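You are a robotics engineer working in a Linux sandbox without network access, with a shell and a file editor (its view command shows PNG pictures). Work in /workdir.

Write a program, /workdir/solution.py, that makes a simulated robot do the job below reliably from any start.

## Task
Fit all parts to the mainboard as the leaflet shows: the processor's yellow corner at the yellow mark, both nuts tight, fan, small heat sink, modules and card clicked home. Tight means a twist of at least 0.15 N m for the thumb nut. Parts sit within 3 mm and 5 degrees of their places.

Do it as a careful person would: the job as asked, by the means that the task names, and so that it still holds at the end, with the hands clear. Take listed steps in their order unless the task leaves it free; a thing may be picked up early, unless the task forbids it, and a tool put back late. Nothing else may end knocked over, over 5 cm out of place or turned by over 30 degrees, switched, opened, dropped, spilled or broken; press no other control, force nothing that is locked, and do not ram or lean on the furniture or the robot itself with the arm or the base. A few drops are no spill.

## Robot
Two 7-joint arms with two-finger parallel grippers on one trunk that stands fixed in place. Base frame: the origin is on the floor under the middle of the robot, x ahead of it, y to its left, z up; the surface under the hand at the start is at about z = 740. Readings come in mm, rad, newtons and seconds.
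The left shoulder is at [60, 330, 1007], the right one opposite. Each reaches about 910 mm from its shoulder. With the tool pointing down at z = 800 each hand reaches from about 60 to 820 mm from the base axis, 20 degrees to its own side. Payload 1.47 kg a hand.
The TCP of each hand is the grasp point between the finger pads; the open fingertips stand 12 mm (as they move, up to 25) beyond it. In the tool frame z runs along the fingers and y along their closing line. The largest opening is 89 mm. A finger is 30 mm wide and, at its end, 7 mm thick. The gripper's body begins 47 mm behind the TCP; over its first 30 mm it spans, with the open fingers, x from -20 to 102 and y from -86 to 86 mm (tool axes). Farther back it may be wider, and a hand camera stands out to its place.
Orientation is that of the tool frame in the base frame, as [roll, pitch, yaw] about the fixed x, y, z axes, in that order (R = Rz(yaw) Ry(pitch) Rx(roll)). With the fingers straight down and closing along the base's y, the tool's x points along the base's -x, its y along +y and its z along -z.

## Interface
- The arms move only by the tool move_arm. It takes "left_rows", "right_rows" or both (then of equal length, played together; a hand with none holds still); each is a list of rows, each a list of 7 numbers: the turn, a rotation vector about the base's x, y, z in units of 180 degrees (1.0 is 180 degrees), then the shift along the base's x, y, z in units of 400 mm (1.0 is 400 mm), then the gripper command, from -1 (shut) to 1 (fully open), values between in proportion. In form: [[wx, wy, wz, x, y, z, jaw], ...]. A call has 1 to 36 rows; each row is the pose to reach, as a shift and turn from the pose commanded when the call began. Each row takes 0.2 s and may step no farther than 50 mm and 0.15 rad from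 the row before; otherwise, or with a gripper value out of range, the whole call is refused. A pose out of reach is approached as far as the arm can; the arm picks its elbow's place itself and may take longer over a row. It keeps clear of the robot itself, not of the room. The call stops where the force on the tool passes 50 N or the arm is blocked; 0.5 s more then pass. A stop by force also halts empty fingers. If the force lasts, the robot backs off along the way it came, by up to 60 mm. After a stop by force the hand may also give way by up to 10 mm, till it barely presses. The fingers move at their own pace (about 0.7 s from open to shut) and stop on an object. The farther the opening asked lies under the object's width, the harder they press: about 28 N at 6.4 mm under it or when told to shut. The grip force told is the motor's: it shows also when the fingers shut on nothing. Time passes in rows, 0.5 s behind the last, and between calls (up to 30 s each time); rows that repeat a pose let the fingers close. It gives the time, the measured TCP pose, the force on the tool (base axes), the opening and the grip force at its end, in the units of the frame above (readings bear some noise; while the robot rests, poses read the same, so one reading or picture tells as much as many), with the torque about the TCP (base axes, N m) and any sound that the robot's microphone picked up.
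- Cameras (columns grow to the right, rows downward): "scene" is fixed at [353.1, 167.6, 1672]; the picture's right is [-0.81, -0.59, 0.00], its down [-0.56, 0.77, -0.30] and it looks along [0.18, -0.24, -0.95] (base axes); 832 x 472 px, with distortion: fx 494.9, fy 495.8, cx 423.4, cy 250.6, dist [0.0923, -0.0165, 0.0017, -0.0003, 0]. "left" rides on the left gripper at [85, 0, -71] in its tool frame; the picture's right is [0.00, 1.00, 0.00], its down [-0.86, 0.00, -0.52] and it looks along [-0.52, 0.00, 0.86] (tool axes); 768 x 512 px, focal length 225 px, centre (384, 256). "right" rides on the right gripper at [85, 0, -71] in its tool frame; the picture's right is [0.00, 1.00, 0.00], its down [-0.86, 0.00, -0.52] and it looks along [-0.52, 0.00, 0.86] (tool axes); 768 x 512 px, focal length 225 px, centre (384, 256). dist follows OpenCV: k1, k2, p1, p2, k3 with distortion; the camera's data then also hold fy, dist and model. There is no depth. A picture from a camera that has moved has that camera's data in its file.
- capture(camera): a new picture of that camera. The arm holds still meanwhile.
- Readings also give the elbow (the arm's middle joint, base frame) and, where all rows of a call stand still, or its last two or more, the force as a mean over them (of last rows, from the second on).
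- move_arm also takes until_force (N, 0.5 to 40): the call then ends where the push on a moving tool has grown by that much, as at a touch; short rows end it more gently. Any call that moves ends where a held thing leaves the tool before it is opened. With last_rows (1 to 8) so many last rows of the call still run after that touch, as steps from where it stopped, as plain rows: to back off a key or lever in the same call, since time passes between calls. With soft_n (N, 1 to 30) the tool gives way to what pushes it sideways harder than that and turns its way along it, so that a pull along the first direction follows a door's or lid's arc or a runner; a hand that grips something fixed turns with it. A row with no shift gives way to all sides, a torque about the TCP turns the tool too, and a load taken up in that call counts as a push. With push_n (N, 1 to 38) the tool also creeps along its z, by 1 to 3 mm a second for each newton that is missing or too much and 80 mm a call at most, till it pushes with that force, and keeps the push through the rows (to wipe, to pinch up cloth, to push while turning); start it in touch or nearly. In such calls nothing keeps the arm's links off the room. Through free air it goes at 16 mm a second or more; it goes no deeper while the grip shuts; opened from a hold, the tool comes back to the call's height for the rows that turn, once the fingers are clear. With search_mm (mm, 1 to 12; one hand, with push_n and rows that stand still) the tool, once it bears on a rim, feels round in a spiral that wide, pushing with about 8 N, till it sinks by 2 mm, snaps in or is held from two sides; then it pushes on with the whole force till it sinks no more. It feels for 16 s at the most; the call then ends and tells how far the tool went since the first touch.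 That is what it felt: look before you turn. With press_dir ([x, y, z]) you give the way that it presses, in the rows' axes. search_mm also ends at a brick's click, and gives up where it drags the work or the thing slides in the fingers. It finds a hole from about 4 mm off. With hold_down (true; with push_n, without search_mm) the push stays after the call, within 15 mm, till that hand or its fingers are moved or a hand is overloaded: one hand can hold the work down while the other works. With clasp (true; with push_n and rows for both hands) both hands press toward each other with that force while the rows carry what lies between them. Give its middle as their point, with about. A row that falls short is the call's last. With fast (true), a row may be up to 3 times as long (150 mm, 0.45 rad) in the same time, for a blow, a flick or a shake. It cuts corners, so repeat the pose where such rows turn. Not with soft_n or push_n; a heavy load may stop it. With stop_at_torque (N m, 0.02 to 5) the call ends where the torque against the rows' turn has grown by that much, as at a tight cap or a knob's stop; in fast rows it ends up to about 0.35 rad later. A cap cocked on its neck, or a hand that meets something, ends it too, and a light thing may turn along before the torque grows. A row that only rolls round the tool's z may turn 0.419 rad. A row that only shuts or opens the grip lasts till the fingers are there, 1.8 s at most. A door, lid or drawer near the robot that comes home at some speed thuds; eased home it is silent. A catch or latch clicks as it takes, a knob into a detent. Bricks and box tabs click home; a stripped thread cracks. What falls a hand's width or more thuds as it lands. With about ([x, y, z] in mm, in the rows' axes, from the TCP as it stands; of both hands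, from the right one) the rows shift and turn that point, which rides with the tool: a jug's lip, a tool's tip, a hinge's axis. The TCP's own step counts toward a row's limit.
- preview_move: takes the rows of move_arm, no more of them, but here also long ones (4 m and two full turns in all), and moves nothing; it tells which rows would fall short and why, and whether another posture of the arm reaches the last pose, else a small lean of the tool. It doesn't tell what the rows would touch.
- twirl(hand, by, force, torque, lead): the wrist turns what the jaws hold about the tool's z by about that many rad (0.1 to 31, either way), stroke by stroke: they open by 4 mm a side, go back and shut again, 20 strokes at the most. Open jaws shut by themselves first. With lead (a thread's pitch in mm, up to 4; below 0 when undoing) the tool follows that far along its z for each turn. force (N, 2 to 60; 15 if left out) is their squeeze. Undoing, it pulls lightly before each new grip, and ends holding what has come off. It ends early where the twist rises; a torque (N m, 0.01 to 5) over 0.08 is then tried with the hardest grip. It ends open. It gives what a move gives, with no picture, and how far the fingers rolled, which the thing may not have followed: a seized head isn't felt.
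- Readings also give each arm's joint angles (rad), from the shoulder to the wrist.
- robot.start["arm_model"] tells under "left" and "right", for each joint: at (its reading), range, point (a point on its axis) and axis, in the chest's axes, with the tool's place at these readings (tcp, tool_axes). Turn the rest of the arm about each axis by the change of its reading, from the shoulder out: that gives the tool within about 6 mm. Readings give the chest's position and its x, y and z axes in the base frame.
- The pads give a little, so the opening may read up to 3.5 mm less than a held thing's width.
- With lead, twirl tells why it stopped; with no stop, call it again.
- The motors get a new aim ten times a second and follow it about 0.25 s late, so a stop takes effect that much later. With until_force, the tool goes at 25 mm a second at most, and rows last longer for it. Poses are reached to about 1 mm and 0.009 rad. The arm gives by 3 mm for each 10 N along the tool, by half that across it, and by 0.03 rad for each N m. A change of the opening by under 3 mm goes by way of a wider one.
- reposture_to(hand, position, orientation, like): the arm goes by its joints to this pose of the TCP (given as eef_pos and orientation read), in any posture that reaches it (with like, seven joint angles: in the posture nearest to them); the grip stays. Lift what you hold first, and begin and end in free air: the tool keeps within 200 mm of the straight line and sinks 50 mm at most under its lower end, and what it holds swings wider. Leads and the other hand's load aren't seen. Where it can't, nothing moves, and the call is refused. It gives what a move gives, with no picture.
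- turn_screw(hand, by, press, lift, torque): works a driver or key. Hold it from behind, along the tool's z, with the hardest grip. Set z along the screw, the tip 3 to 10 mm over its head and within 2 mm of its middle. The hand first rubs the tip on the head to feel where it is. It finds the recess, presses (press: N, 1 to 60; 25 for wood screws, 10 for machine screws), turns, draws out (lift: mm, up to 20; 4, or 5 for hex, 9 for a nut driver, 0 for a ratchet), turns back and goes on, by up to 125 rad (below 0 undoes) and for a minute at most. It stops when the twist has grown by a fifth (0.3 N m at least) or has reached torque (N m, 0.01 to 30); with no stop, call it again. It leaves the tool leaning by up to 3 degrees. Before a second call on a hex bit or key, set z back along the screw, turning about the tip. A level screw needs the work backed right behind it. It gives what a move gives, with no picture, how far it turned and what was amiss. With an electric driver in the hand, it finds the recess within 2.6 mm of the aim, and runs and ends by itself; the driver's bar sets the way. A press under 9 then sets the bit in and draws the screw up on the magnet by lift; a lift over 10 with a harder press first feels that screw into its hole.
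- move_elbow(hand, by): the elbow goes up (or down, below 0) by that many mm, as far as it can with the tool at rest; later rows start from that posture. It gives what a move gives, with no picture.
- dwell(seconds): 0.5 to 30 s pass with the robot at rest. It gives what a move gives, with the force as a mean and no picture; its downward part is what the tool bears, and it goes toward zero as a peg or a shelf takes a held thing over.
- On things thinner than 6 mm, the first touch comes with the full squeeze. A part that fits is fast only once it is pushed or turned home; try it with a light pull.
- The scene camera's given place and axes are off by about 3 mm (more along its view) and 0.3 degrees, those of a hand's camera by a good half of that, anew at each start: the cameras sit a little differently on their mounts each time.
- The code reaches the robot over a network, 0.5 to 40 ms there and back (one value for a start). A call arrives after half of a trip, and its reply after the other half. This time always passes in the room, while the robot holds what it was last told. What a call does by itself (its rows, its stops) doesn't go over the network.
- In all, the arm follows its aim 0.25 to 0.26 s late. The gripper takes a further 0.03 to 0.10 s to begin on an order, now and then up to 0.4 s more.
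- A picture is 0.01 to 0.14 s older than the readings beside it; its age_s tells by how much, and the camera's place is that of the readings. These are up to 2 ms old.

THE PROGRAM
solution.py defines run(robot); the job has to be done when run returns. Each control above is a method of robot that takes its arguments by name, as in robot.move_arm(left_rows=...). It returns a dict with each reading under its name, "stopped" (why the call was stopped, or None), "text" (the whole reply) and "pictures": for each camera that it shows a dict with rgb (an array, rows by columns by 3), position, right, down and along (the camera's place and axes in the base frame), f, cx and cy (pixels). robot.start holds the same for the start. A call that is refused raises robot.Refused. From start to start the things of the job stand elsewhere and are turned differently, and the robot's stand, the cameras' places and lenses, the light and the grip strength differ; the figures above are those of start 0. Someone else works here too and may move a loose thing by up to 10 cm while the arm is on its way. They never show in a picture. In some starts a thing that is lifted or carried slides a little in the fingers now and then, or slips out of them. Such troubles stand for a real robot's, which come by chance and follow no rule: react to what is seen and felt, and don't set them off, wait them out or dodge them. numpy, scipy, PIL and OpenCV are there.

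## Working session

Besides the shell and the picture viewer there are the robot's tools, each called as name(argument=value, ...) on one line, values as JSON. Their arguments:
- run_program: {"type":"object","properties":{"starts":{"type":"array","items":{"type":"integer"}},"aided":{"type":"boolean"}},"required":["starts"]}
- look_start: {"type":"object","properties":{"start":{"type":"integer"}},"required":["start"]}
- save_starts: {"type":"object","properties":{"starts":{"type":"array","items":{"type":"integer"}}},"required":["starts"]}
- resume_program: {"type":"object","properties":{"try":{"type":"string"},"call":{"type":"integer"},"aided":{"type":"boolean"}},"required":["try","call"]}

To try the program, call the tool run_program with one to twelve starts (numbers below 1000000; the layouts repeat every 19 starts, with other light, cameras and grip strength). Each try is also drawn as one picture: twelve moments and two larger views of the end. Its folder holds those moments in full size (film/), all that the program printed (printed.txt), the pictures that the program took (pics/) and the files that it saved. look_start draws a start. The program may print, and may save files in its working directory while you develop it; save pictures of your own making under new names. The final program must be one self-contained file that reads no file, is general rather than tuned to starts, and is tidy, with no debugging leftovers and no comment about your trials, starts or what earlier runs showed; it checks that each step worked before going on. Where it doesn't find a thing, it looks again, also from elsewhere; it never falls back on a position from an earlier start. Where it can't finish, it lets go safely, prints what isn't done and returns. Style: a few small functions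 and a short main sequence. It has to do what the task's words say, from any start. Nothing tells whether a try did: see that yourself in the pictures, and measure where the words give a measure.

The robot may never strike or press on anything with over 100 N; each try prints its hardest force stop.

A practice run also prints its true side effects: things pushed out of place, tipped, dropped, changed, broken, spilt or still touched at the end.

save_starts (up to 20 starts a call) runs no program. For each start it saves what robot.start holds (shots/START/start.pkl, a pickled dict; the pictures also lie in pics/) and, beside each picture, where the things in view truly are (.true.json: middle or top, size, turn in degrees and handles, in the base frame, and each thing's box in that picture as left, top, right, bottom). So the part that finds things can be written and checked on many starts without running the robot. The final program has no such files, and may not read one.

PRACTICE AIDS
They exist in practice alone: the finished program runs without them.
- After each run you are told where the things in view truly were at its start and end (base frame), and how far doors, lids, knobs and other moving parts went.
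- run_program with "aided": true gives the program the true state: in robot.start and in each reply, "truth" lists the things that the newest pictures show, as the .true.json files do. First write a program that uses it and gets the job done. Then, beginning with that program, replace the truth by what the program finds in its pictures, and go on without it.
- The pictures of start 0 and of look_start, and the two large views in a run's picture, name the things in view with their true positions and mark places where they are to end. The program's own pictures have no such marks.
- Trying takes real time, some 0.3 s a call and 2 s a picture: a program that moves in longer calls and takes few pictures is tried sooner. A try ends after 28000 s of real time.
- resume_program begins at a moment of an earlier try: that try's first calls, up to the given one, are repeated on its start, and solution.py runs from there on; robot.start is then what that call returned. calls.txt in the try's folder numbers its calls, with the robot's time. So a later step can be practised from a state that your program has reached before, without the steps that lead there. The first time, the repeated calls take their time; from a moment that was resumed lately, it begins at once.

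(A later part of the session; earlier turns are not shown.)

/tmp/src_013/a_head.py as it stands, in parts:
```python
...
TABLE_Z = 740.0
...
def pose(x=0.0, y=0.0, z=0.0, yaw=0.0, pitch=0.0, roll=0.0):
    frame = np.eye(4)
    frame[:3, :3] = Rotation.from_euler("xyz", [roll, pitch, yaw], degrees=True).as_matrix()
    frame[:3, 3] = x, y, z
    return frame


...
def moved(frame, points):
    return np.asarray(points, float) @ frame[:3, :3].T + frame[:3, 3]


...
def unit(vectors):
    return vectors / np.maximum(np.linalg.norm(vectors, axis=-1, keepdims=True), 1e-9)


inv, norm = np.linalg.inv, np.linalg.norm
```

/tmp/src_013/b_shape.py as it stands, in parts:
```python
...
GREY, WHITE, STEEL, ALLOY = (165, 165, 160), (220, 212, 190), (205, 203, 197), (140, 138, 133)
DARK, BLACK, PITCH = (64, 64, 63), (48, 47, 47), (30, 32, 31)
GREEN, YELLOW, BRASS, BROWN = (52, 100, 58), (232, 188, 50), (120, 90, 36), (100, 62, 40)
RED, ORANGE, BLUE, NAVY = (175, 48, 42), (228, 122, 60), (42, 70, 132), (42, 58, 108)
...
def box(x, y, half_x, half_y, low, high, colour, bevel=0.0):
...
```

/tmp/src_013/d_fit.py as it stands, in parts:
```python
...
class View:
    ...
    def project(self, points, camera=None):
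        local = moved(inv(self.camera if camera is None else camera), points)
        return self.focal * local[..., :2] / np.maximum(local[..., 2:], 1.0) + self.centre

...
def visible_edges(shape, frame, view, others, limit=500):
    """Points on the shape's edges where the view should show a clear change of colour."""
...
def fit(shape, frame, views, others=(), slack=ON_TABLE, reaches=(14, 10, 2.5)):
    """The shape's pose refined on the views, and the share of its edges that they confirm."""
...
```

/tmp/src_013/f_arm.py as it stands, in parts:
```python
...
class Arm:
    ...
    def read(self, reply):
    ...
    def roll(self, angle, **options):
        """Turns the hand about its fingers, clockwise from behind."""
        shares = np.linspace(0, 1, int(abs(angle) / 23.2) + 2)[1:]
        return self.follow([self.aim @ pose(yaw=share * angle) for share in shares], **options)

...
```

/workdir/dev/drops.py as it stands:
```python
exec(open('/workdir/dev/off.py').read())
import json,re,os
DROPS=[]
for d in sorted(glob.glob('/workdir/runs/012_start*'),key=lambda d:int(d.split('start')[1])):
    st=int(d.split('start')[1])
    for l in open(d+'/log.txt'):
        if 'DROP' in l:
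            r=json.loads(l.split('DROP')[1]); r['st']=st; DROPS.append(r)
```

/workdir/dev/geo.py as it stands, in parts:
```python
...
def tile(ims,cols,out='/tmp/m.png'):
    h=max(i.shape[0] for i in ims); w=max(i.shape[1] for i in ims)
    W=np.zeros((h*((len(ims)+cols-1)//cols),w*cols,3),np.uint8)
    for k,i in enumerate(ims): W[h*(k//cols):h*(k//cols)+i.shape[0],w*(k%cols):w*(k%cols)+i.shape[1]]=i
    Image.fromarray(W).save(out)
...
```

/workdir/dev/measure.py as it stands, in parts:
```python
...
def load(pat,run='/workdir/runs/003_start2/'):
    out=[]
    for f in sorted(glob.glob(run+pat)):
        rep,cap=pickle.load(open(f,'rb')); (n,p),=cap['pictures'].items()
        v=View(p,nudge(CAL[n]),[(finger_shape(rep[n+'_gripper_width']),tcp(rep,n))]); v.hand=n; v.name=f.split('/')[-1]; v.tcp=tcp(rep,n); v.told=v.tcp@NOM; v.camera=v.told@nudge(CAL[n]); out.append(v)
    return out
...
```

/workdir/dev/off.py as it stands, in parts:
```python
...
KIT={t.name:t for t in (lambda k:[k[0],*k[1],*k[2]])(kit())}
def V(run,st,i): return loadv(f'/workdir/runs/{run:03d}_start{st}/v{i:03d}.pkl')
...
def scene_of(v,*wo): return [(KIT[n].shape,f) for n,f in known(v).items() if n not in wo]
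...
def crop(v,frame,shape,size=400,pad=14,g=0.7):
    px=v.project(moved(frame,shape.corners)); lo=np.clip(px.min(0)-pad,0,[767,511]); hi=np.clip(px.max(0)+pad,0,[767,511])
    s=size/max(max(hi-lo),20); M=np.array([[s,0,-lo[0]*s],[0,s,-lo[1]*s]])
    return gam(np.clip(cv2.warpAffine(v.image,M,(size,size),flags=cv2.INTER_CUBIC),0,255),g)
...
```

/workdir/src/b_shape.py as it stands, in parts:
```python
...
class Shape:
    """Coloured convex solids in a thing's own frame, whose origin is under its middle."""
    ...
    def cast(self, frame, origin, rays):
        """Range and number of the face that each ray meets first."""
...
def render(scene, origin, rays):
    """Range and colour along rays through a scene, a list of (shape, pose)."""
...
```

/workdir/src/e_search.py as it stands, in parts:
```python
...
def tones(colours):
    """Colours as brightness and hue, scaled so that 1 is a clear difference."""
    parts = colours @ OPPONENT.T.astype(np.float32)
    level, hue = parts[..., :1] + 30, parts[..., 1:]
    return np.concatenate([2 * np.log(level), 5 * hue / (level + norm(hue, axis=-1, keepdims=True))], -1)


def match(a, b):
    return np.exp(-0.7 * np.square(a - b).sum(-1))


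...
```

View /tmp/m.png

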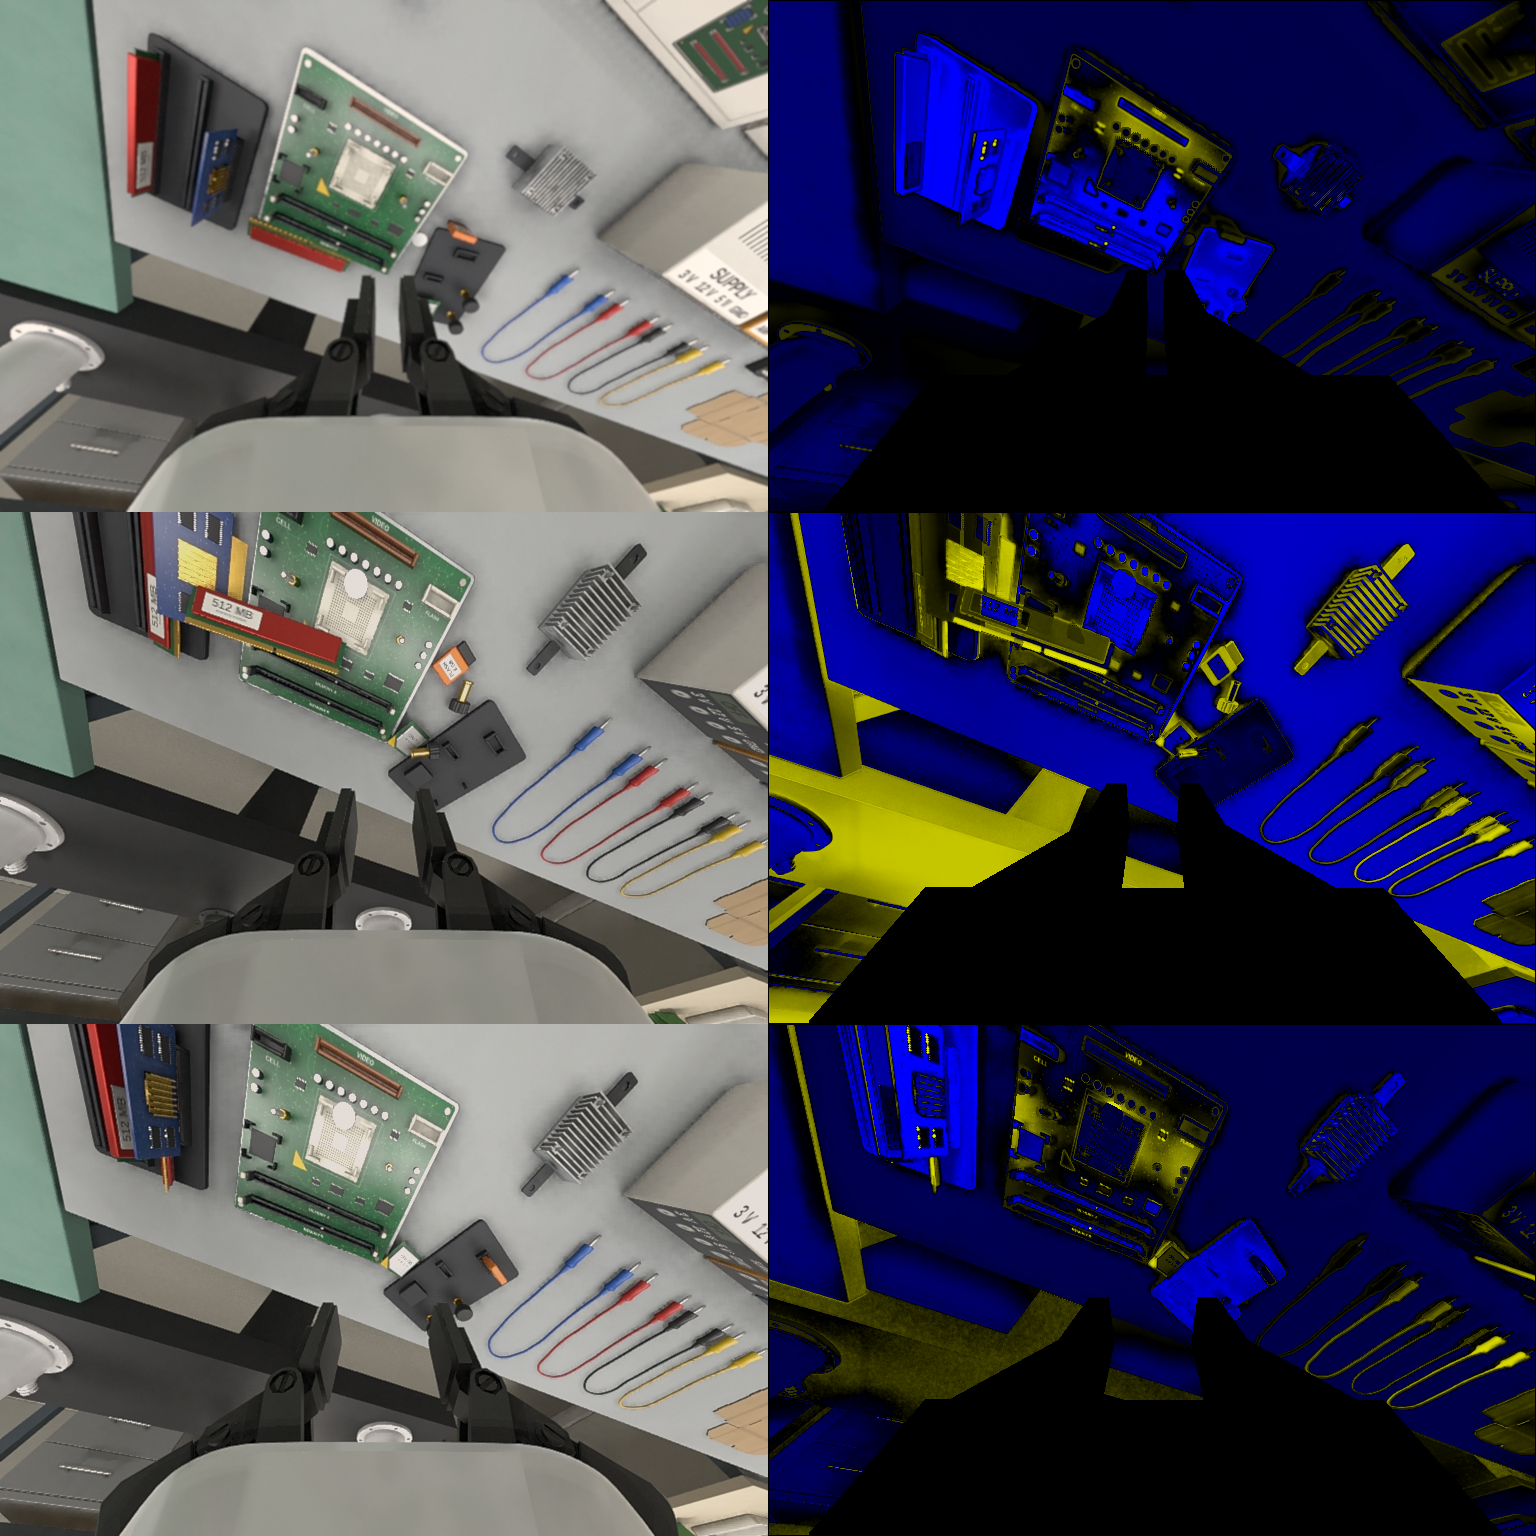

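```bash
cd /workdir; cat > src/e_tumble.py <<'EOF'


# ---------------------------------------------------------------- finding what has fallen

TURNS = Rotation.create_group("O").as_matrix()
GRAIN = {BLUE: 1, SKY: 0}   # colours that are told apart by how grainy they are


@functools.cache
def skin(shape):
    """Points spread over the outside of a shape, about its middle; and their faces."""
    dice, points, faces = np.random.default_rng(0), [], []
    for eye in 1e3 * unit(dice.normal(size=(200, 3))):
        rays = unit(shape.middle + dice.uniform(-0.5, 0.5, (400, 3)) * np.ptp(shape.corners) - eye)
        ranges, face = shape.cast(np.eye(4), eye, rays)
        hit = np.isfinite(ranges)
        points, faces = points + [eye + rays[hit] * ranges[hit, None]], faces + [face[hit]]
    order = dice.permutation(sum(map(len, faces)))
    return (np.vstack(points) - shape.middle)[order].astype(np.float32), np.hstack(faces)[order]


def usualness(image, plain):
    """How well a rendered scene, once lit like the picture, explains each pixel of it."""
    seen, lit = tones(image), plain.copy()
    for colour in (GREY, GREEN, BLACK, WHITE):
        here = (plain == colour).all(-1)
        for _ in range(4):
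            trust = np.zeros(here.shape, np.float32)
            trust[here] = match(seen[here], tones(lit[here])) ** 2 + 1e-3
            lit[here] = cv2.blur(trust[..., None] * image, (41, 41))[here] / cv2.blur(trust, (41, 41))[here, None]
    lit = tones(lit)
    errors = np.min([np.square(seen - np.roll(lit, shift, (0, 1))).sum(-1)
                     for shift in itertools.product((-2, 0, 2), repeat=2)], 0)
    return 2 * np.exp(-12 * errors) + 0.6 * np.exp(-0.7 * errors)


class Witness:
    """For each pixel of a view: how much better each colour of a shape explains it than the known scene does."""

    def __init__(self, view, scene, shape):
        self.view, self.shape, size = view, shape, view.image.shape[:2]
        eye, rays = view.camera[:3, 3], view.rays(np.indices(size)[::-1].reshape(2, -1).T)
        ranges, plain = render(scene + view.hidden, eye, rays)
        self.spots = eye + rays * np.minimum(ranges, (TABLE_Z - eye[2]) / np.minimum(rays[:, 2], -0.01))[:, None]
        self.ranges, plain = ranges.reshape(size), plain.reshape(*size, 3).astype(np.float32)
        seen, usual = tones(view.image), usualness(view.image, plain)
        grain = cv2.blur(abs(cv2.Laplacian(cv2.GaussianBlur(seen[..., 0], (0, 0), 0.8), -1)), (3, 3))
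        grain = 1 - np.exp(-np.square(grain / 0.05))
        palette, self.kinds = np.unique(shape.colours, axis=0, return_inverse=True)
        likely = [match(seen, tones(0.85 * colour)) * (1 - 0.7 * abs(grain - GRAIN.get(tuple(colour), grain)))
                  for colour in palette]
        free = cv2.erode((plain[..., 1] > 0).astype(np.uint8), np.ones((7, 7)), borderValue=0)
        self.fields = (free * np.log((np.array(likely) + 0.05) / (usual + 0.05))).astype(np.float32)

    def odd_spots(self, area, dice):
        """Places in an area where the view shows the shape's colours but should not."""
        odds = cv2.blur(np.maximum(self.fields.max(0), 0), (9, 9)).ravel().astype(float) ** 2
        odds = odds * ((self.spots[:, :2] > area[0]) & (self.spots[:, :2] < area[1])).all(1) + 1e-9
        return self.spots[dice.choice(len(odds), 5000, p=odds / odds.sum())]

    def support(self, turns, middles, detail):
        """How strongly the view speaks for each of many poses of the shape."""
        points, faces = (values[:detail] for values in skin(self.shape))
        camera, normals = self.view.camera, self.shape.normals[faces].astype(np.float32)
        turns = (camera[:3, :3].T @ turns).astype(np.float32)
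        local = turns @ points.T + moved(inv(camera), middles)[..., None].astype(np.float32)
        ranges = norm(local, axis=1)
        facing = np.maximum(-(turns @ normals.T * local).sum(1) / ranges, 0)
        column, row = (np.clip(self.view.focal * local[:, k] / np.maximum(local[:, 2], 1) + self.view.centre[k] + 0.5,
                               0, self.ranges.shape[1 - k] - 1).astype(int) for k in (0, 1))
        return (self.fields[self.kinds[faces], row, column] * facing * (ranges < self.ranges[row, column] + 2)).mean(1)


def tumbled(shape, witnesses, area):
    """The likeliest poses, with their merits, of a shape that may lie any way up in an area."""
    dice, corners, size = np.random.default_rng(len(witnesses)), shape.corners - shape.middle, shape.high - shape.low

    def merits(turns, middles, detail):
        middles[:, 2] = np.maximum(middles[:, 2], TABLE_Z - (turns[:, 2] @ corners.T).min(1))
        return sum(witness.support(turns, middles, detail) for witness in witnesses) / len(witnesses)

    def scatter(count, spread):
        return Rotation.from_rotvec(dice.normal(size=(count, 3)) * spread).as_matrix()

    def best_apart(turns, middles, scores, count):
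        chosen = []
        while len(chosen) < count and scores.max() > -np.inf:
            chosen.append(scores.argmax())
            offsets = (turns - turns[chosen[-1]]) * size / 2, (middles - middles[chosen[-1]])[..., None]
            scores = np.where(norm(np.concatenate(offsets, 2), axis=(1, 2)) < 10, -np.inf, scores)
        return turns[chosen], middles[chosen]

    middles = np.vstack([witness.odd_spots(area, dice) for witness in witnesses])
    count = len(middles)
    turns = scatter(count, (0, 0, 9)) @ scatter(count, dice.choice([0.02, 0.4], (count, 1))) @ dice.choice(TURNS, count)
    middles -= (turns @ dice.choice(skin(shape)[0], count)[..., None])[..., 0] * (1, 1, 0)
    middles[:, 2] -= (turns[:, 2] @ corners.T).min(1)
    scores = merits(turns, middles, 100)
    for count, detail, spreads in ((80, 150, (6, 5, 4, 3, 3)), (30, 300, (4, 3, 2, 2, 1.5)), (12, 900, (2, 1.5, 1, 1, 0.7, 0.5))):
        turns, middles = best_apart(turns, middles, scores, count)
        flips = turns[0] @ TURNS[(abs(abs(TURNS) @ size - size) < 10).all(1)]
        turns, middles = np.vstack([turns, flips]), np.vstack([middles, middles[[0] * len(flips)]])
        for spread in spreads:
            steps = spread * np.tile(np.linspace(0, 1, 40) ** 0.7, len(turns))[:, None]
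            turns = turns.repeat(40, 0) @ scatter(len(steps), 2 * steps / np.hypot(np.roll(size, 1), np.roll(size, 2)))
            middles = middles.repeat(40, 0) + steps * dice.normal(size=(len(steps), 3))
            scores = merits(turns, middles, detail)
            best = scores.reshape(-1, 40).argmax(1) + np.arange(0, len(steps), 40)
            turns, middles, scores = turns[best], middles[best], scores[best]
    scores = merits(turns, middles, 4000)
    turns, middles = best_apart(turns, middles, scores, 4)
    frames = np.tile(np.eye(4), (len(turns), 1, 1))
    frames[:, :3, :3], frames[:, :3, 3] = turns, middles - turns @ shape.middle
    return list(zip(frames, merits(turns, middles, 4000)))
EOF
cat > dev/dtest.py <<'EOF'
exec(open('/workdir/dev/drops.py').read())
os.makedirs('/tmp/dt',exist_ok=True)
try: GOOD=pickle.load(open('/workdir/dev/droppose.pkl','rb'))
except: GOOD={}
LYING=(3,3,3,6,6,6)
def wire(v,shape,frame,c,size=200):
    r=np.ptp(shape.corners)*0.6+8
    im=crop(v,pose(*c),Shape([box(0,0,r,r,-1,1,RED)]),size,2,0.8)
    px=v.project(moved(pose(*c),Shape([box(0,0,r,r,-1,1,RED)]).corners)); lo=np.clip(px.min(0)-2,0,[767,511]); hi=np.clip(px.max(0)+2,0,[767,511]); s=size/max(max(hi-lo),20)
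    pts=visible_edges(shape,frame,v,[])[0]
    for q in (v.project(moved(frame,pts))-lo)*s: cv2.circle(im,tuple(int(round(a)) for a in q),0,(0,255,255),-1)
    q=((v.project(moved(frame,[[0,0,shape.middle[2]],[0,0,shape.high[2]+6]]))-lo)*s).astype(int); cv2.line(im,tuple(q[0].tolist()),tuple(q[1].tolist()),(255,0,255),1)
    return im
def case(k,est):
    r=DROPS[k]; part=KIT[r['name']]; sh=part.shape; vs=[V(12,r['st'],i) for i in range(r['first'],r['last']+1)]
    scene=scene_of(vs[0],part.name)+[(KIT[DROPS[j]['name']].shape,f) for j,f in {**est,**GOOD}.items() if j<k and DROPS[j]['st']==r['st']]
    return r,sh,vs,scene,np.array(r['truth']['centre'])
if __name__=='__main__':
  est={}
  for k in (range(int(sys.argv[1]),int(sys.argv[2])) if len(sys.argv)==3 else map(int,sys.argv[1].split(','))):
    if k>=len(DROPS) or not DROPS[k]['truth']: continue
    r,sh,vs,scene,c=case(k,est); t=time.time()
    ws=[Witness(v,scene,sh) for v in vs]; t1=time.time()
    ab=np.array([r['a'],r['b']]); area=np.array([ab.min(0)-130,ab.max(0)+130]); area[0,0]=max(area[0,0],385)
    g=tumbled(sh,ws[:3],area); t2=time.time()
    d=[norm(moved(f,sh.middle)-c) for f,m in g]
    out=f"{k} {r['name'][-12:]:12s} tilt {r['truth']['tilt']:3d} glob "+' '.join(f'{m:.2f}/{e:.0f}' for (f,m),e in zip(g,d))
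    g=tumbled(sh,ws[3:],c[:2]+[[-40],[40]]); t3=time.time()
    res=[]
    for f,m in g[:3]:
        f2,s=fit(sh,f,vs[3:],scene,LYING,(4,2.5,2.5)); res.append((m,s,f,f2))
    out+=' | '+' '.join(f'{m:.2f},{s:.2f}/{norm(moved(f,sh.middle)-c):.1f}>{norm(moved(f2,sh.middle)-c):.1f} t{np.degrees(np.arccos(f2[2,2])):.0f}' for m,s,f,f2 in res)
    print(out,f' {t1-t:.0f} {t2-t1:.0f} {t3-t2:.0f}s',flush=True)
    est[k]=res[0][3]
    im=np.hstack([wire(v,sh,est[k],c) for v in vs[3:]]); cv2.putText(im,str(k),(2,12),0,0.5,(255,255,255)); Image.fromarray(im).save(f'/tmp/dt/{k}.png'); pickle.dump(est[k],open(f'/tmp/dt/{k}.pkl','wb'))
EOF
export OMP_NUM_THREADS=1; (timeout 570 python3 dev/dtest.py 0 11 > /tmp/o1.txt 2>&1 &  timeout 570 python3 dev/dtest.py 11 20 > /tmp/o2.txt 2>&1; wait); cat /tmp/o1.txt /tmp/o2.txt
```

```text
0 clock cell   tilt  90 glob 0.03/2 0.03/2 0.02/3 0.02/3 | 0.01,0.00/16.0>16.0 t141 0.01,0.00/15.1>15.1 t34 0.01,0.00/15.4>15.4 t35  27 4 4s
1 emory module tilt 149 glob 0.09/2 0.03/2 0.01/12 0.00/16 | 0.00,0.48/2.9>1.9 t162 0.00,0.00/196.7>196.7 t139 0.00,0.00/196.7>196.7 t41  26 4 6s
2 ll heat sink tilt   0 glob 0.49/1 0.49/1 0.49/0 0.47/2 | 0.47,0.94/0.7>0.3 t1 0.46,0.94/0.4>0.3 t1 0.45,0.94/0.8>0.3 t1  30 9 7s
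3 fan          tilt  19 glob 0.38/1 0.38/2 0.37/1 0.37/1 | 0.32,0.95/0.3>0.6 t20 0.32,0.95/0.9>0.6 t20 0.31,0.95/0.9>0.6 t20  26 4 4s
4 processor    tilt  16 glob 0.02/34 0.01/38 0.01/34 0.01/40 | 0.00,0.00/44.4>44.5 t6 0.00,0.13/41.7>41.7 t6 0.00,0.00/44.5>44.5 t174  28 4 4s
5 ge heat sink tilt   0 glob 0.03/2 0.02/3 0.00/8 -0.00/294 | 0.02,0.82/1.4>2.8 t1 0.01,0.82/2.4>2.8 t1 -0.00,0.00/205.5>205.5 t102  24 4 4s
6 video card   tilt  58 glob 0.33/5 0.20/11 0.18/5 0.17/15 | 0.26,0.77/4.8>1.3 t58 0.15,0.72/3.5>3.5 t58 0.15,0.47/12.6>5.3 t78  27 4 4s
7 st thumb nut tilt  90 glob 0.31/1 0.30/1 0.30/2 0.29/1 | 0.27,0.78/0.4>0.8 t86 0.26,0.80/0.6>1.0 t85 0.26,0.78/1.0>0.8 t86  26 4 4s
8 emory module tilt 117 glob 0.56/2 0.45/2 0.38/13 0.35/12 | 0.57,0.70/1.3>1.0 t115 0.45,0.61/5.9>2.0 t116 0.44,0.74/1.6>1.0 t115  27 4 4s
9 flash module tilt  90 glob 0.47/2 0.45/2 0.25/11 0.25/11 | 0.50,0.77/1.6>0.8 t89 0.48,0.77/1.6>0.8 t88 0.28,0.63/10.9>11.5 t88  26 4 4s
10 nd thumb nut tilt  90 glob 0.14/262 0.14/281 0.14/262 0.13/260 | 0.11,0.62/1.9>0.9 t86 0.11,0.58/0.4>0.8 t87 0.09,0.42/2.4>1.9 t77  25 4 4s
11 emory module tilt 109 glob 0.56/1 0.43/11 0.41/9 0.38/2 | 0.19,0.86/1.1>1.3 t108 0.02,0.21/16.5>14.6 t84 0.01,0.24/12.2>14.6 t159  26 4 4s
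12 processor    tilt  13 glob 0.01/36 0.01/36 0.00/36 0.00/34 | 0.00,0.00/49.3>49.3 t4 0.00,0.00/42.8>42.8 t4 0.00,0.00/42.6>42.6 t3  27 6 6s
13 st thumb nut tilt 170 glob 0.38/1 0.37/1 0.37/1 0.36/1 | 0.31,0.81/0.7>1.7 t171 0.31,0.79/1.0>1.6 t171 0.31,0.81/0.6>1.7 t171  31 6 6s
14 ge heat sink tilt   0 glob 0.07/3 0.07/2 0.05/2 0.04/2 | 0.05,0.81/2.2>2.5 t0 0.05,0.81/2.8>2.5 t0 0.03,0.57/5.2>3.0 t6  25 4 4s
15 fan          tilt   0 glob 0.56/1 0.56/1 0.56/1 0.56/1 | 0.50,0.95/0.7>0.6 t1 0.50,0.94/1.1>0.6 t1 0.50,0.95/1.0>0.6 t1  24 4 4s
16 flash module tilt   0 glob 0.18/0 0.18/1 0.14/4 0.13/2 | 0.23,0.99/0.3>0.3 t0 0.23,0.99/0.3>0.3 t0 0.13,0.30/2.4>1.2 t55  26 4 4s
17 emory module tilt  90 glob 0.39/1 0.25/8 0.24/1 0.23/16 | 0.60,0.87/0.9>1.3 t92 0.42,0.84/1.3>1.4 t91 0.29,0.46/18.0>19.0 t94  26 3 4s
18 ll heat sink tilt   0 glob 0.49/1 0.49/2 0.49/2 0.49/2 | 0.48,0.89/0.8>0.7 t1 0.48,0.89/1.0>0.7 t1 0.47,0.91/0.6>0.7 t1  27 6 6s
19 nd thumb nut tilt   0 glob 0.19/186 0.18/186 0.18/182 0.18/186 | 0.00,0.44/145.7>146.2 t175 0.00,0.19/147.2>147.6 t106 0.00,0.15/146.2>146.1 t95  25 4 4s
```

```bash
cd /workdir; python3 - <<'EOF'
p='/workdir/src/e_tumble.py'; s=open(p).read()
a=s.index('def usualness'); b=s.index('    def support')
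s=s[:a]+'''def usualness(image, plain):
    """How well a scene, rendered at half size and then lit like the picture, explains each pixel."""
    small, lit = cv2.pyrDown(image), plain.copy()
    for colour in (GREY, GREEN, BLACK, WHITE):
        here = (plain == colour).all(-1)
        trust = np.zeros(here.shape, np.float32)
        for _ in range(4):
            trust[here] = match(tones(small[here]), tones(lit[here])) ** 2 + 1e-3
            lit[here] = cv2.blur(trust[..., None] * small, (21, 21))[here] / cv2.blur(trust, (21, 21))[here, None]
    seen, lit = tones(image), tones(lit).repeat(2, 0).repeat(2, 1)
    errors = np.min([np.square(seen - np.roll(lit, shift, (0, 1))) @ np.ones(3, np.float32)
                     for shift in itertools.product((-2, 0, 2), repeat=2)], 0)
    return 0.8 * np.exp(-12 * errors) + 0.6 * np.exp(-0.7 * errors)


class Witness:
    """For each pixel of a view: how much better each colour of a shape explains it than the known scene does."""

    def __init__(self, view, scene, shape):
        self.view, self.shape, size = view, shape, np.array(view.image.shape[:2]) // 2
        eye, rays = view.camera[:3, 3], view.rays(2 * np.indices(size)[::-1].reshape(2, -1).T + 0.5)
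        ranges, plain = render(scene + view.hidden, eye, rays)
        self.spots = eye + rays * np.minimum(ranges, (TABLE_Z - eye[2]) / np.minimum(rays[:, 2], -0.01))[:, None]
        self.ranges, plain = ranges.reshape(size), plain.reshape(*size, 3).astype(np.float32)
        self.free = cv2.erode((plain[..., 1] > 0).astype(np.uint8), np.ones((5, 5)), borderValue=0)
        seen = tones(view.image)
        grain = cv2.blur(abs(cv2.Laplacian(cv2.GaussianBlur(seen[..., 0], (0, 0), 0.8), -1)), (3, 3))
        grain = 1 - np.exp(-np.square(grain / 0.05))
        palette, self.kinds = np.unique(shape.colours, axis=0, return_inverse=True)
        likely = [match(seen, tones(0.85 * colour)) * (1 - 0.7 * abs(grain - GRAIN.get(tuple(colour), grain)))
                  for colour in palette]
        self.fields = np.log((np.array(likely) + 0.05) / (usualness(view.image, plain) + 0.05)).astype(np.float32)

    def odd_spots(self, area, dice):
        """Places in an area where the view shows the shape's colours but should not."""
        odds = cv2.blur(np.maximum(self.fields.max(0)[::2, ::2], 0) * self.free, (5, 5)).ravel().astype(float) ** 2
        odds = odds * ((self.spots[:, :2] > area[0]) & (self.spots[:, :2] < area[1])).all(1) + 1e-9
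        return self.spots[dice.choice(len(odds), 5000, p=odds / odds.sum())]

'''+s[b:]
s=s.replace('''                               0, self.ranges.shape[1 - k] - 1).astype(int) for k in (0, 1))
        return (self.fields[self.kinds[faces], row, column] * facing * (ranges < self.ranges[row, column] + 2)).mean(1)
''','''                               0, self.fields.shape[2 - k] - 1).astype(int) for k in (0, 1))
        coarse = row // 2, column // 2
        odds = np.where(ranges < self.ranges[coarse] + 3, self.fields[self.kinds[faces], row, column], -0.4)
        return np.where(self.free[coarse], odds * facing, -0.2 * facing).mean(1)
''')
open(p,'w').write(s)
EOF
cat > dev/drun.sh <<'EOF'
#!/bin/bash
export OMP_NUM_THREADS=1; cd /workdir
python3 dev/dtest.py 0 40 > /tmp/o1.txt 2>&1 & python3 dev/dtest.py 40 80 > /tmp/o2.txt 2>&1; wait; cat /tmp/o1.txt /tmp/o2.txt | sed -E 's/  [0-9]+ [0-9]+ [0-9]+s//'
EOF
chmod +x dev/drun.sh; dev/drun.sh
```

```text
Still running in the background as job /tmp/bash_jobs.1000/0bdb3d0e9630 (pid 6250).
```

```bash
cat /tmp/bash_jobs.1000/0bdb3d0e9630/stdout | sed -E 's/ (heat sink|module|thumb nut)//' | awk '{ $1=$1; print }' | cut -c1-135
```

```text
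0 clock cell tilt 90 glob 0.10/1 0.10/1 0.10/0 0.10/0 | 0.02,0.21/5.6>4.1 t107 0.02,0.35/3.3>2.2 t67 0.02,0.23/6.0>5.2 t70
1 emory tilt 149 glob 0.11/2 0.05/2 0.02/6 0.01/12 | 0.03,0.74/5.2>0.9 t150 0.00,0.55/3.3>2.3 t153 -0.04,0.07/102.8>102.7 t82
2 ll tilt 0 glob 0.50/1 0.49/1 0.49/1 0.48/2 | 0.47,0.94/0.6>0.3 t1 0.46,0.94/0.6>0.3 t1 0.46,0.94/0.5>0.3 t1
3 fan tilt 19 glob 0.41/1 0.40/1 0.40/3 0.40/1 | 0.34,0.95/0.9>0.6 t20 0.33,0.95/1.0>0.6 t20 0.33,0.95/0.2>0.6 t20
4 processor tilt 16 glob 0.08/2 0.03/1 0.03/1 0.02/1 | 0.01,0.69/1.4>0.6 t15 -0.04,0.46/1.2>0.6 t15 -0.04,0.46/1.3>0.6 t15
5 ge tilt 0 glob 0.03/4 0.03/4 0.03/8 0.02/8 | 0.03,0.82/2.6>2.8 t1 0.03,0.81/2.3>2.8 t1 0.02,0.74/3.2>2.8 t1
6 video card tilt 58 glob 0.39/5 0.25/2 0.23/13 0.22/13 | 0.29,0.80/1.9>1.3 t58 0.16,0.71/2.3>3.5 t58 0.13,0.62/4.9>2.8 t53
7 st tilt 90 glob 0.31/1 0.31/1 0.29/1 0.29/1 | 0.27,0.82/0.3>0.4 t85 0.26,0.76/1.2>0.5 t85 0.26,0.80/0.9>0.3 t85
8 emory tilt 117 glob 0.54/2 0.45/7 0.43/2 0.40/5 | 0.46,0.71/1.3>1.0 t115 0.34,0.49/11.0>8.0 t115 0.33,0.73/1.5>1.0 t115
9 flash tilt 90 glob 0.46/3 0.45/2 0.28/11 0.27/11 | 0.51,0.77/1.3>0.8 t89 0.49,0.77/1.4>0.8 t88 0.31,0.64/11.2>11.5 t89
10 nd tilt 90 glob 0.17/1 0.17/1 0.15/1 0.14/1 | 0.18,0.63/1.5>0.9 t88 0.17,0.59/1.9>1.1 t88 0.16,0.65/2.1>1.1 t88
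11 emory tilt 109 glob 0.52/1 0.45/8 0.40/9 0.33/2 | 0.31,0.87/2.1>1.3 t107 0.23,0.65/11.2>1.6 t115 0.21,0.57/11.2>11.2 t112
12 processor tilt 13 glob 0.07/2 0.03/4 0.01/2 0.01/9 | 0.07,0.86/1.7>0.4 t13 0.01,0.61/2.0>0.3 t13 0.00,0.63/2.9>0.4 t14
13 st tilt 170 glob 0.34/1 0.34/1 0.34/1 0.33/0 | 0.28,0.79/0.9>1.8 t171 0.28,0.79/1.0>1.7 t171 0.28,0.78/1.0>1.6 t171
14 ge tilt 0 glob 0.06/2 0.05/1 0.05/2 0.05/2 | 0.04,0.81/1.8>2.5 t0 0.04,0.83/3.4>2.5 t0 0.04,0.48/7.0>3.8 t13
15 fan tilt 0 glob 0.56/1 0.56/1 0.56/2 0.56/1 | 0.50,0.94/0.7>0.6 t1 0.50,0.94/1.2>0.6 t1 0.50,0.94/1.6>0.6 t1
16 flash tilt 0 glob 0.18/1 0.18/1 0.14/4 0.13/6 | 0.23,0.99/0.3>0.3 t0 0.23,0.99/0.3>0.3 t0 0.14,0.49/4.4>3.5 t17
17 emory tilt 90 glob 0.37/1 0.23/2 0.18/19 0.16/15 | 0.60,0.86/1.3>1.3 t92 0.43,0.83/1.6>1.4 t91 0.35,0.49/8.6>1.7 t83
18 ll tilt 0 glob 0.50/1 0.49/2 0.49/1 0.48/2 | 0.48,0.89/0.7>0.7 t1 0.48,0.89/0.9>0.7 t1 0.47,0.89/1.2>0.7 t1
19 nd tilt 0 glob 0.17/185 0.17/181 0.17/183 0.17/181 | -0.02,0.27/7.3>7.5 t7 -0.02,0.51/7.4>7.6 t6 -0.02,0.50/7.3>7.3 t6
20 emory tilt 90 glob 0.49/1 0.32/9 0.28/1 0.28/14 | 0.21,0.84/1.9>1.4 t92 0.06,0.42/11.4>4.5 t62 0.03,0.56/9.9>8.9 t92
21 clock cell tilt 45 glob 0.05/6 0.05/5 0.04/7 0.04/10 | 0.02,0.32/45.6>45.7 t133 0.02,0.19/46.0>46.6 t142 0.02,0.49/45.9>45.0 t37
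22 ge tilt 0 glob 0.11/127 0.11/128 0.10/127 0.10/124 | 0.05,0.42/2.5>4.3 t179 0.05,0.47/1.8>2.5 t5 0.05,0.30/6.0>5.6 t169
23 nd tilt 22 glob 0.10/225 0.09/225 0.09/221 0.09/225 | 0.02,0.75/2.6>0.6 t22 0.01,0.68/3.0>0.7 t22 0.01,0.72/1.9>0.7 t23
24 st tilt 0 glob 0.03/192 0.02/163 0.02/179 0.02/172 | -0.00,0.60/6.9>7.3 t6 -0.00,0.55/7.1>7.1 t9 -0.00,0.33/7.4>6.8 t5
25 fan tilt 0 glob 0.50/2 0.50/2 0.49/3 0.49/2 | 0.50,0.99/0.9>0.4 t0 0.50,0.99/0.9>0.4 t0 0.50,0.99/1.0>0.4 t0
26 flash tilt 95 glob 0.29/1 0.28/1 0.19/7 0.19/6 | 0.35,0.77/0.7>0.6 t94 0.32,0.76/1.0>0.6 t94 0.23,0.60/11.4>11.6 t83
27 processor tilt 0 glob 0.42/2 0.36/2 0.36/3 0.35/1 | 0.26,0.96/1.3>1.5 t2 0.21,0.62/1.2>1.4 t2 0.19,0.61/1.8>1.3 t1
28 emory tilt 109 glob 0.69/1 0.62/11 0.48/6 0.46/2 | 0.49,0.78/2.5>1.2 t108 0.37,0.57/14.3>14.9 t107 0.34,0.55/10.1>8.5 t51
29 ll tilt 90 glob 0.41/2 0.40/1 0.39/2 0.37/1 | 0.42,0.78/1.6>0.6 t89 0.41,0.59/1.6>0.9 t90 0.41,0.58/1.3>0.9 t90
30 video card tilt 63 glob 0.23/6 0.12/11 0.11/5 0.11/31 | 0.22,0.74/6.0>0.3 t62 0.15,0.45/12.8>12.6 t114 0.14,0.13/12.9>12.0 t43
31 fan tilt 0 glob 0.28/3 0.28/10 0.28/5 0.28/5 | 0.27,0.75/0.5>0.5 t1 0.27,0.75/0.6>0.5 t1 0.27,0.75/0.6>0.5 t1
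32 emory tilt 13 glob 0.19/2 0.16/1 0.12/17 0.11/6 | 0.12,0.77/0.7>0.8 t13 0.09,0.63/2.1>0.9 t13 0.06,0.35/4.1>5.2 t169
33 st tilt 77 glob 0.39/2 0.39/1 0.37/2 0.37/2 | 0.33,0.72/1.0>0.9 t74 0.33,0.72/0.5>1.0 t73 0.31,0.77/1.4>0.9 t73
34 emory tilt 82 glob 0.47/1 0.34/3 0.32/14 0.29/8 | 0.55,0.84/0.8>0.9 t77 0.40,0.84/1.6>0.9 t77 0.33,0.85/2.3>0.9 t77
35 flash tilt 108 glob 0.35/1 0.35/1 0.32/11 0.32/11 | 0.56,0.78/1.6>1.2 t108 0.55,0.78/1.7>1.2 t108 0.55,0.83/10.5>10.7 t71
36 nd tilt 90 glob 0.18/0 0.16/1 0.15/2 0.15/1 | 0.16,0.65/1.2>1.6 t87 0.15,0.55/1.9>0.3 t76 0.14,0.58/1.8>0.9 t88
37 processor tilt 10 glob -0.01/231 -0.01/239 -0.01/223 -0.02/2 | 0.05,0.79/2.0>1.0 t10 -0.00,0.60/2.5>0.9 t10 -0.01,0.59/2.8>0.9 t10
38 ll tilt 0 glob 0.49/2 0.49/1 0.49/2 0.48/1 | 0.46,0.93/0.4>0.5 t1 0.46,0.94/1.3>0.4 t1 0.45,0.94/0.9>0.4 t1
39 clock cell tilt 90 glob 0.15/258 0.15/259 0.15/259 0.15/258 | 0.04,0.32/8.6>10.0 t114 0.04,0.36/8.9>10.0 t114 0.04,0.26/8.5>7.6 t116
40 fan tilt 0 glob 0.49/7 0.49/12 0.49/9 0.49/6 | 0.47,0.91/0.6>0.5 t0 0.47,0.91/0.5>0.5 t0 0.47,0.91/0.7>0.5 t0
41 flash tilt 90 glob 0.50/2 0.49/1 0.31/11 0.30/11 | 0.50,0.86/1.8>1.0 t89 0.50,0.86/1.5>1.0 t89 0.39,0.76/11.0>11.1 t88
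42 emory tilt 85 glob 0.47/3 0.35/6 0.33/9 0.32/8 | 0.20,0.97/3.1>1.1 t83 0.12,0.97/5.8>1.1 t83 0.11,0.47/6.5>8.1 t140
43 processor tilt 172 glob 0.80/0 0.80/0 0.80/1 0.79/1 | 0.31,0.83/0.5>0.6 t172 0.31,0.86/0.8>0.5 t172 0.31,0.84/1.3>0.7 t172
44 ge tilt 0 glob 0.10/124 0.07/127 0.07/121 0.07/119 | 0.04,0.87/1.6>2.8 t0 0.04,0.58/4.7>5.2 t1 0.04,0.86/3.1>2.8 t0
45 nd tilt 0 glob 0.16/1 0.15/1 0.15/1 0.15/1 | 0.12,0.63/0.8>0.6 t1 0.12,0.69/0.5>0.8 t2 0.12,0.63/0.6>0.7 t1
46 video card tilt 122 glob 0.30/1 0.25/5 0.19/8 0.14/11 | 0.32,0.73/1.0>1.3 t121 0.28,0.74/1.7>1.3 t121 0.22,0.74/6.4>4.6 t121
47 clock cell tilt 27 glob 0.08/59 0.08/57 0.08/57 0.07/55 | -0.03,0.22/49.7>49.0 t81 -0.03,0.35/46.6>46.2 t79 -0.03,0.22/46.4>46.8 t81
48 st tilt 90 glob 0.17/3 0.16/2 0.15/4 0.14/3 | 0.13,0.64/3.2>2.6 t79 0.13,0.54/1.2>2.1 t97 0.13,0.56/2.8>2.2 t81
49 emory tilt 56 glob 0.48/1 0.31/1 0.29/15 0.23/8 | 0.25,0.83/1.1>1.1 t55 0.10,0.79/1.1>1.0 t55 0.05,0.21/11.5>10.8 t26
50 clock cell tilt 74 glob 0.06/235 0.06/235 0.06/234 0.06/234 | 0.01,0.48/1.0>1.6 t79 0.01,0.58/2.1>3.2 t77 0.01,0.54/2.2>2.5 t100
51 st tilt 90 glob 0.37/1 0.35/1 0.35/1 0.34/1 | 0.37,0.74/0.7>0.8 t89 0.36,0.80/0.8>0.8 t89 0.35,0.73/1.4>0.8 t89
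52 ll tilt 180 glob 0.37/1 0.37/2 0.37/1 0.37/1 | 0.56,0.90/1.3>0.7 t178 0.56,0.90/1.1>0.7 t178 0.56,0.90/1.2>0.7 t178
53 video card tilt 118 glob 0.60/1 0.52/5 0.44/3 0.42/10 | 0.56,0.85/0.8>1.2 t118 0.47,0.80/4.2>4.3 t118 0.36,0.61/1.8>1.6 t116
54 emory tilt 2 glob 0.31/1 0.26/1 0.20/10 0.17/13 | 0.33,0.92/0.6>0.4 t2 0.27,0.83/0.6>0.4 t2 0.18,0.91/4.4>0.3 t1
55 emory tilt 4 glob 0.32/2 0.28/2 0.23/5 0.17/10 | 0.31,0.94/0.8>0.5 t5 0.26,0.82/1.1>0.4 t5 0.22,0.60/7.8>9.7 t5
56 nd tilt 90 glob 0.17/1 0.17/1 0.17/1 0.16/1 | 0.33,0.73/1.1>1.0 t87 0.32,0.77/1.1>1.0 t87 0.31,0.75/0.9>1.0 t87
57 flash tilt 103 glob 0.26/2 0.25/1 0.12/11 0.12/11 | 0.38,0.75/1.2>0.9 t103 0.38,0.75/0.9>0.9 t103 0.23,0.20/2.9>2.7 t98
58 processor tilt 177 glob 0.39/2 0.39/1 0.38/2 0.38/1 | 0.26,0.93/0.1>0.7 t177 0.26,0.93/0.7>0.6 t178 0.26,0.92/1.1>0.6 t178
59 ge tilt 0 glob 0.12/195 0.11/198 0.10/192 0.10/197 | 0.05,0.46/6.8>7.0 t4 0.05,0.45/2.9>3.3 t0 0.04,0.50/8.4>9.1 t6
60 nd tilt 77 glob 0.30/1 0.29/1 0.29/2 0.28/1 | 0.36,0.76/1.1>1.3 t79 0.35,0.74/1.3>1.3 t78 0.35,0.75/1.1>1.3 t78
61 ge tilt 0 glob 0.09/141 0.09/129 0.09/149 0.08/165 | 0.04,0.71/1.4>2.9 t1 0.03,0.73/2.7>2.8 t1 0.02,0.37/9.1>7.9 t12
62 clock cell tilt 19 glob 0.15/130 0.15/131 0.15/129 0.14/128 | 0.01,0.70/56.2>56.0 t83 0.00,0.82/50.4>49.2 t83 0.00,0.47/32.8>32.6 t8
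63 st tilt 180 glob 0.28/3 0.28/2 0.28/3 0.27/2 | 0.31,0.80/1.2>1.5 t180 0.31,0.79/1.8>1.4 t179 0.31,0.81/1.8>1.4 t180
64 fan tilt 1 glob 0.31/1 0.31/3 0.31/3 0.30/3 | 0.30,0.86/1.1>0.4 t1 0.30,0.86/0.4>0.4 t1 0.30,0.86/0.9>0.4 t1
65 emory tilt 1 glob 0.23/2 0.20/3 0.14/11 0.12/10 | 0.29,0.95/0.5>0.5 t1 0.25,0.91/0.3>0.6 t1 0.14,0.47/20.7>19.8 t1
66 emory tilt 91 glob 0.60/1 0.52/7 0.46/7 0.39/1 | 0.53,0.87/1.6>1.2 t90 0.37,0.60/14.5>16.1 t89 0.35,0.41/7.7>8.1 t62
67 ll tilt 159 glob 0.56/2 0.56/1 0.56/1 0.56/2 | 0.54,0.81/2.1>0.8 t160 0.54,0.80/1.6>0.8 t160 0.54,0.83/0.6>0.8 t160
68 flash tilt 90 glob 0.45/2 0.43/1 0.30/8 0.20/9 | 0.50,0.81/1.6>1.1 t88 0.48,0.81/1.5>1.1 t88 0.26,0.66/11.3>11.7 t88
69 processor tilt 0 glob 0.53/1 0.48/1 0.46/2 0.46/3 | 0.41,0.97/1.6>1.3 t1 0.34,0.59/0.6>1.2 t1 0.34,0.49/3.8>1.4 t6
70 flash tilt 0 glob 0.22/1 0.22/1 0.20/7 0.19/4 | 0.23,0.82/0.9>0.6 t1 0.23,0.83/0.6>0.5 t1 0.18,0.43/6.5>6.3 t81
71 emory tilt 101 glob 0.56/1 0.42/6 0.41/18 0.39/9 | 0.61,0.86/1.7>1.2 t99 0.47,0.56/13.0>12.0 t99 0.39,0.64/1.0>1.3 t99
72 clock cell tilt 90 glob 0.18/3 0.18/3 0.18/3 0.18/4 | 0.05,0.00/7.4>7.2 t124 0.05,0.00/7.2>7.2 t127 0.05,0.36/7.9>8.2 t119
73 ge tilt 0 glob 0.10/192 0.10/194 0.09/193 0.09/193 | 0.02,0.30/4.4>4.6 t6 0.01,0.41/4.4>5.3 t1 0.00,0.64/3.3>3.0 t1
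74 ll tilt 90 glob 0.34/1 0.34/1 0.34/1 0.32/1 | 0.39,0.98/0.8>0.3 t89 0.39,0.98/1.0>0.3 t89 0.37,0.81/1.1>0.6 t90
75 processor tilt 8 glob 0.56/1 0.49/1 0.49/2 0.49/2 | 0.41,0.81/1.8>1.0 t5 0.38,0.48/5.3>2.5 t8 0.36,0.50/2.0>1.1 t5
76 nd tilt 90 glob 0.07/2 0.07/3 0.06/3 0.06/4 | 0.03,0.47/11.8>13.0 t32 0.03,0.44/13.0>13.5 t30 0.03,0.57/1.3>1.7 t87
77 fan tilt 17 glob 0.36/7 0.36/1 0.36/1 0.35/11 | 0.30,0.88/1.3>0.4 t17 0.30,0.88/0.5>0.4 t17 0.29,0.88/1.1>0.4 t17
78 emory tilt 90 glob 0.55/1 0.41/15 0.38/8 0.36/21 | 0.63,0.81/1.2>1.1 t87 0.46,0.54/16.6>16.6 t85 0.44,0.47/7.8>7.8 t63
79 video card tilt 3 glob 0.11/1 0.06/11 0.05/9 0.05/14 | 0.04,0.76/1.0>0.6 t3 0.02,0.33/14.0>11.8 t173 0.01,0.24/19.2>18.6 t154
```

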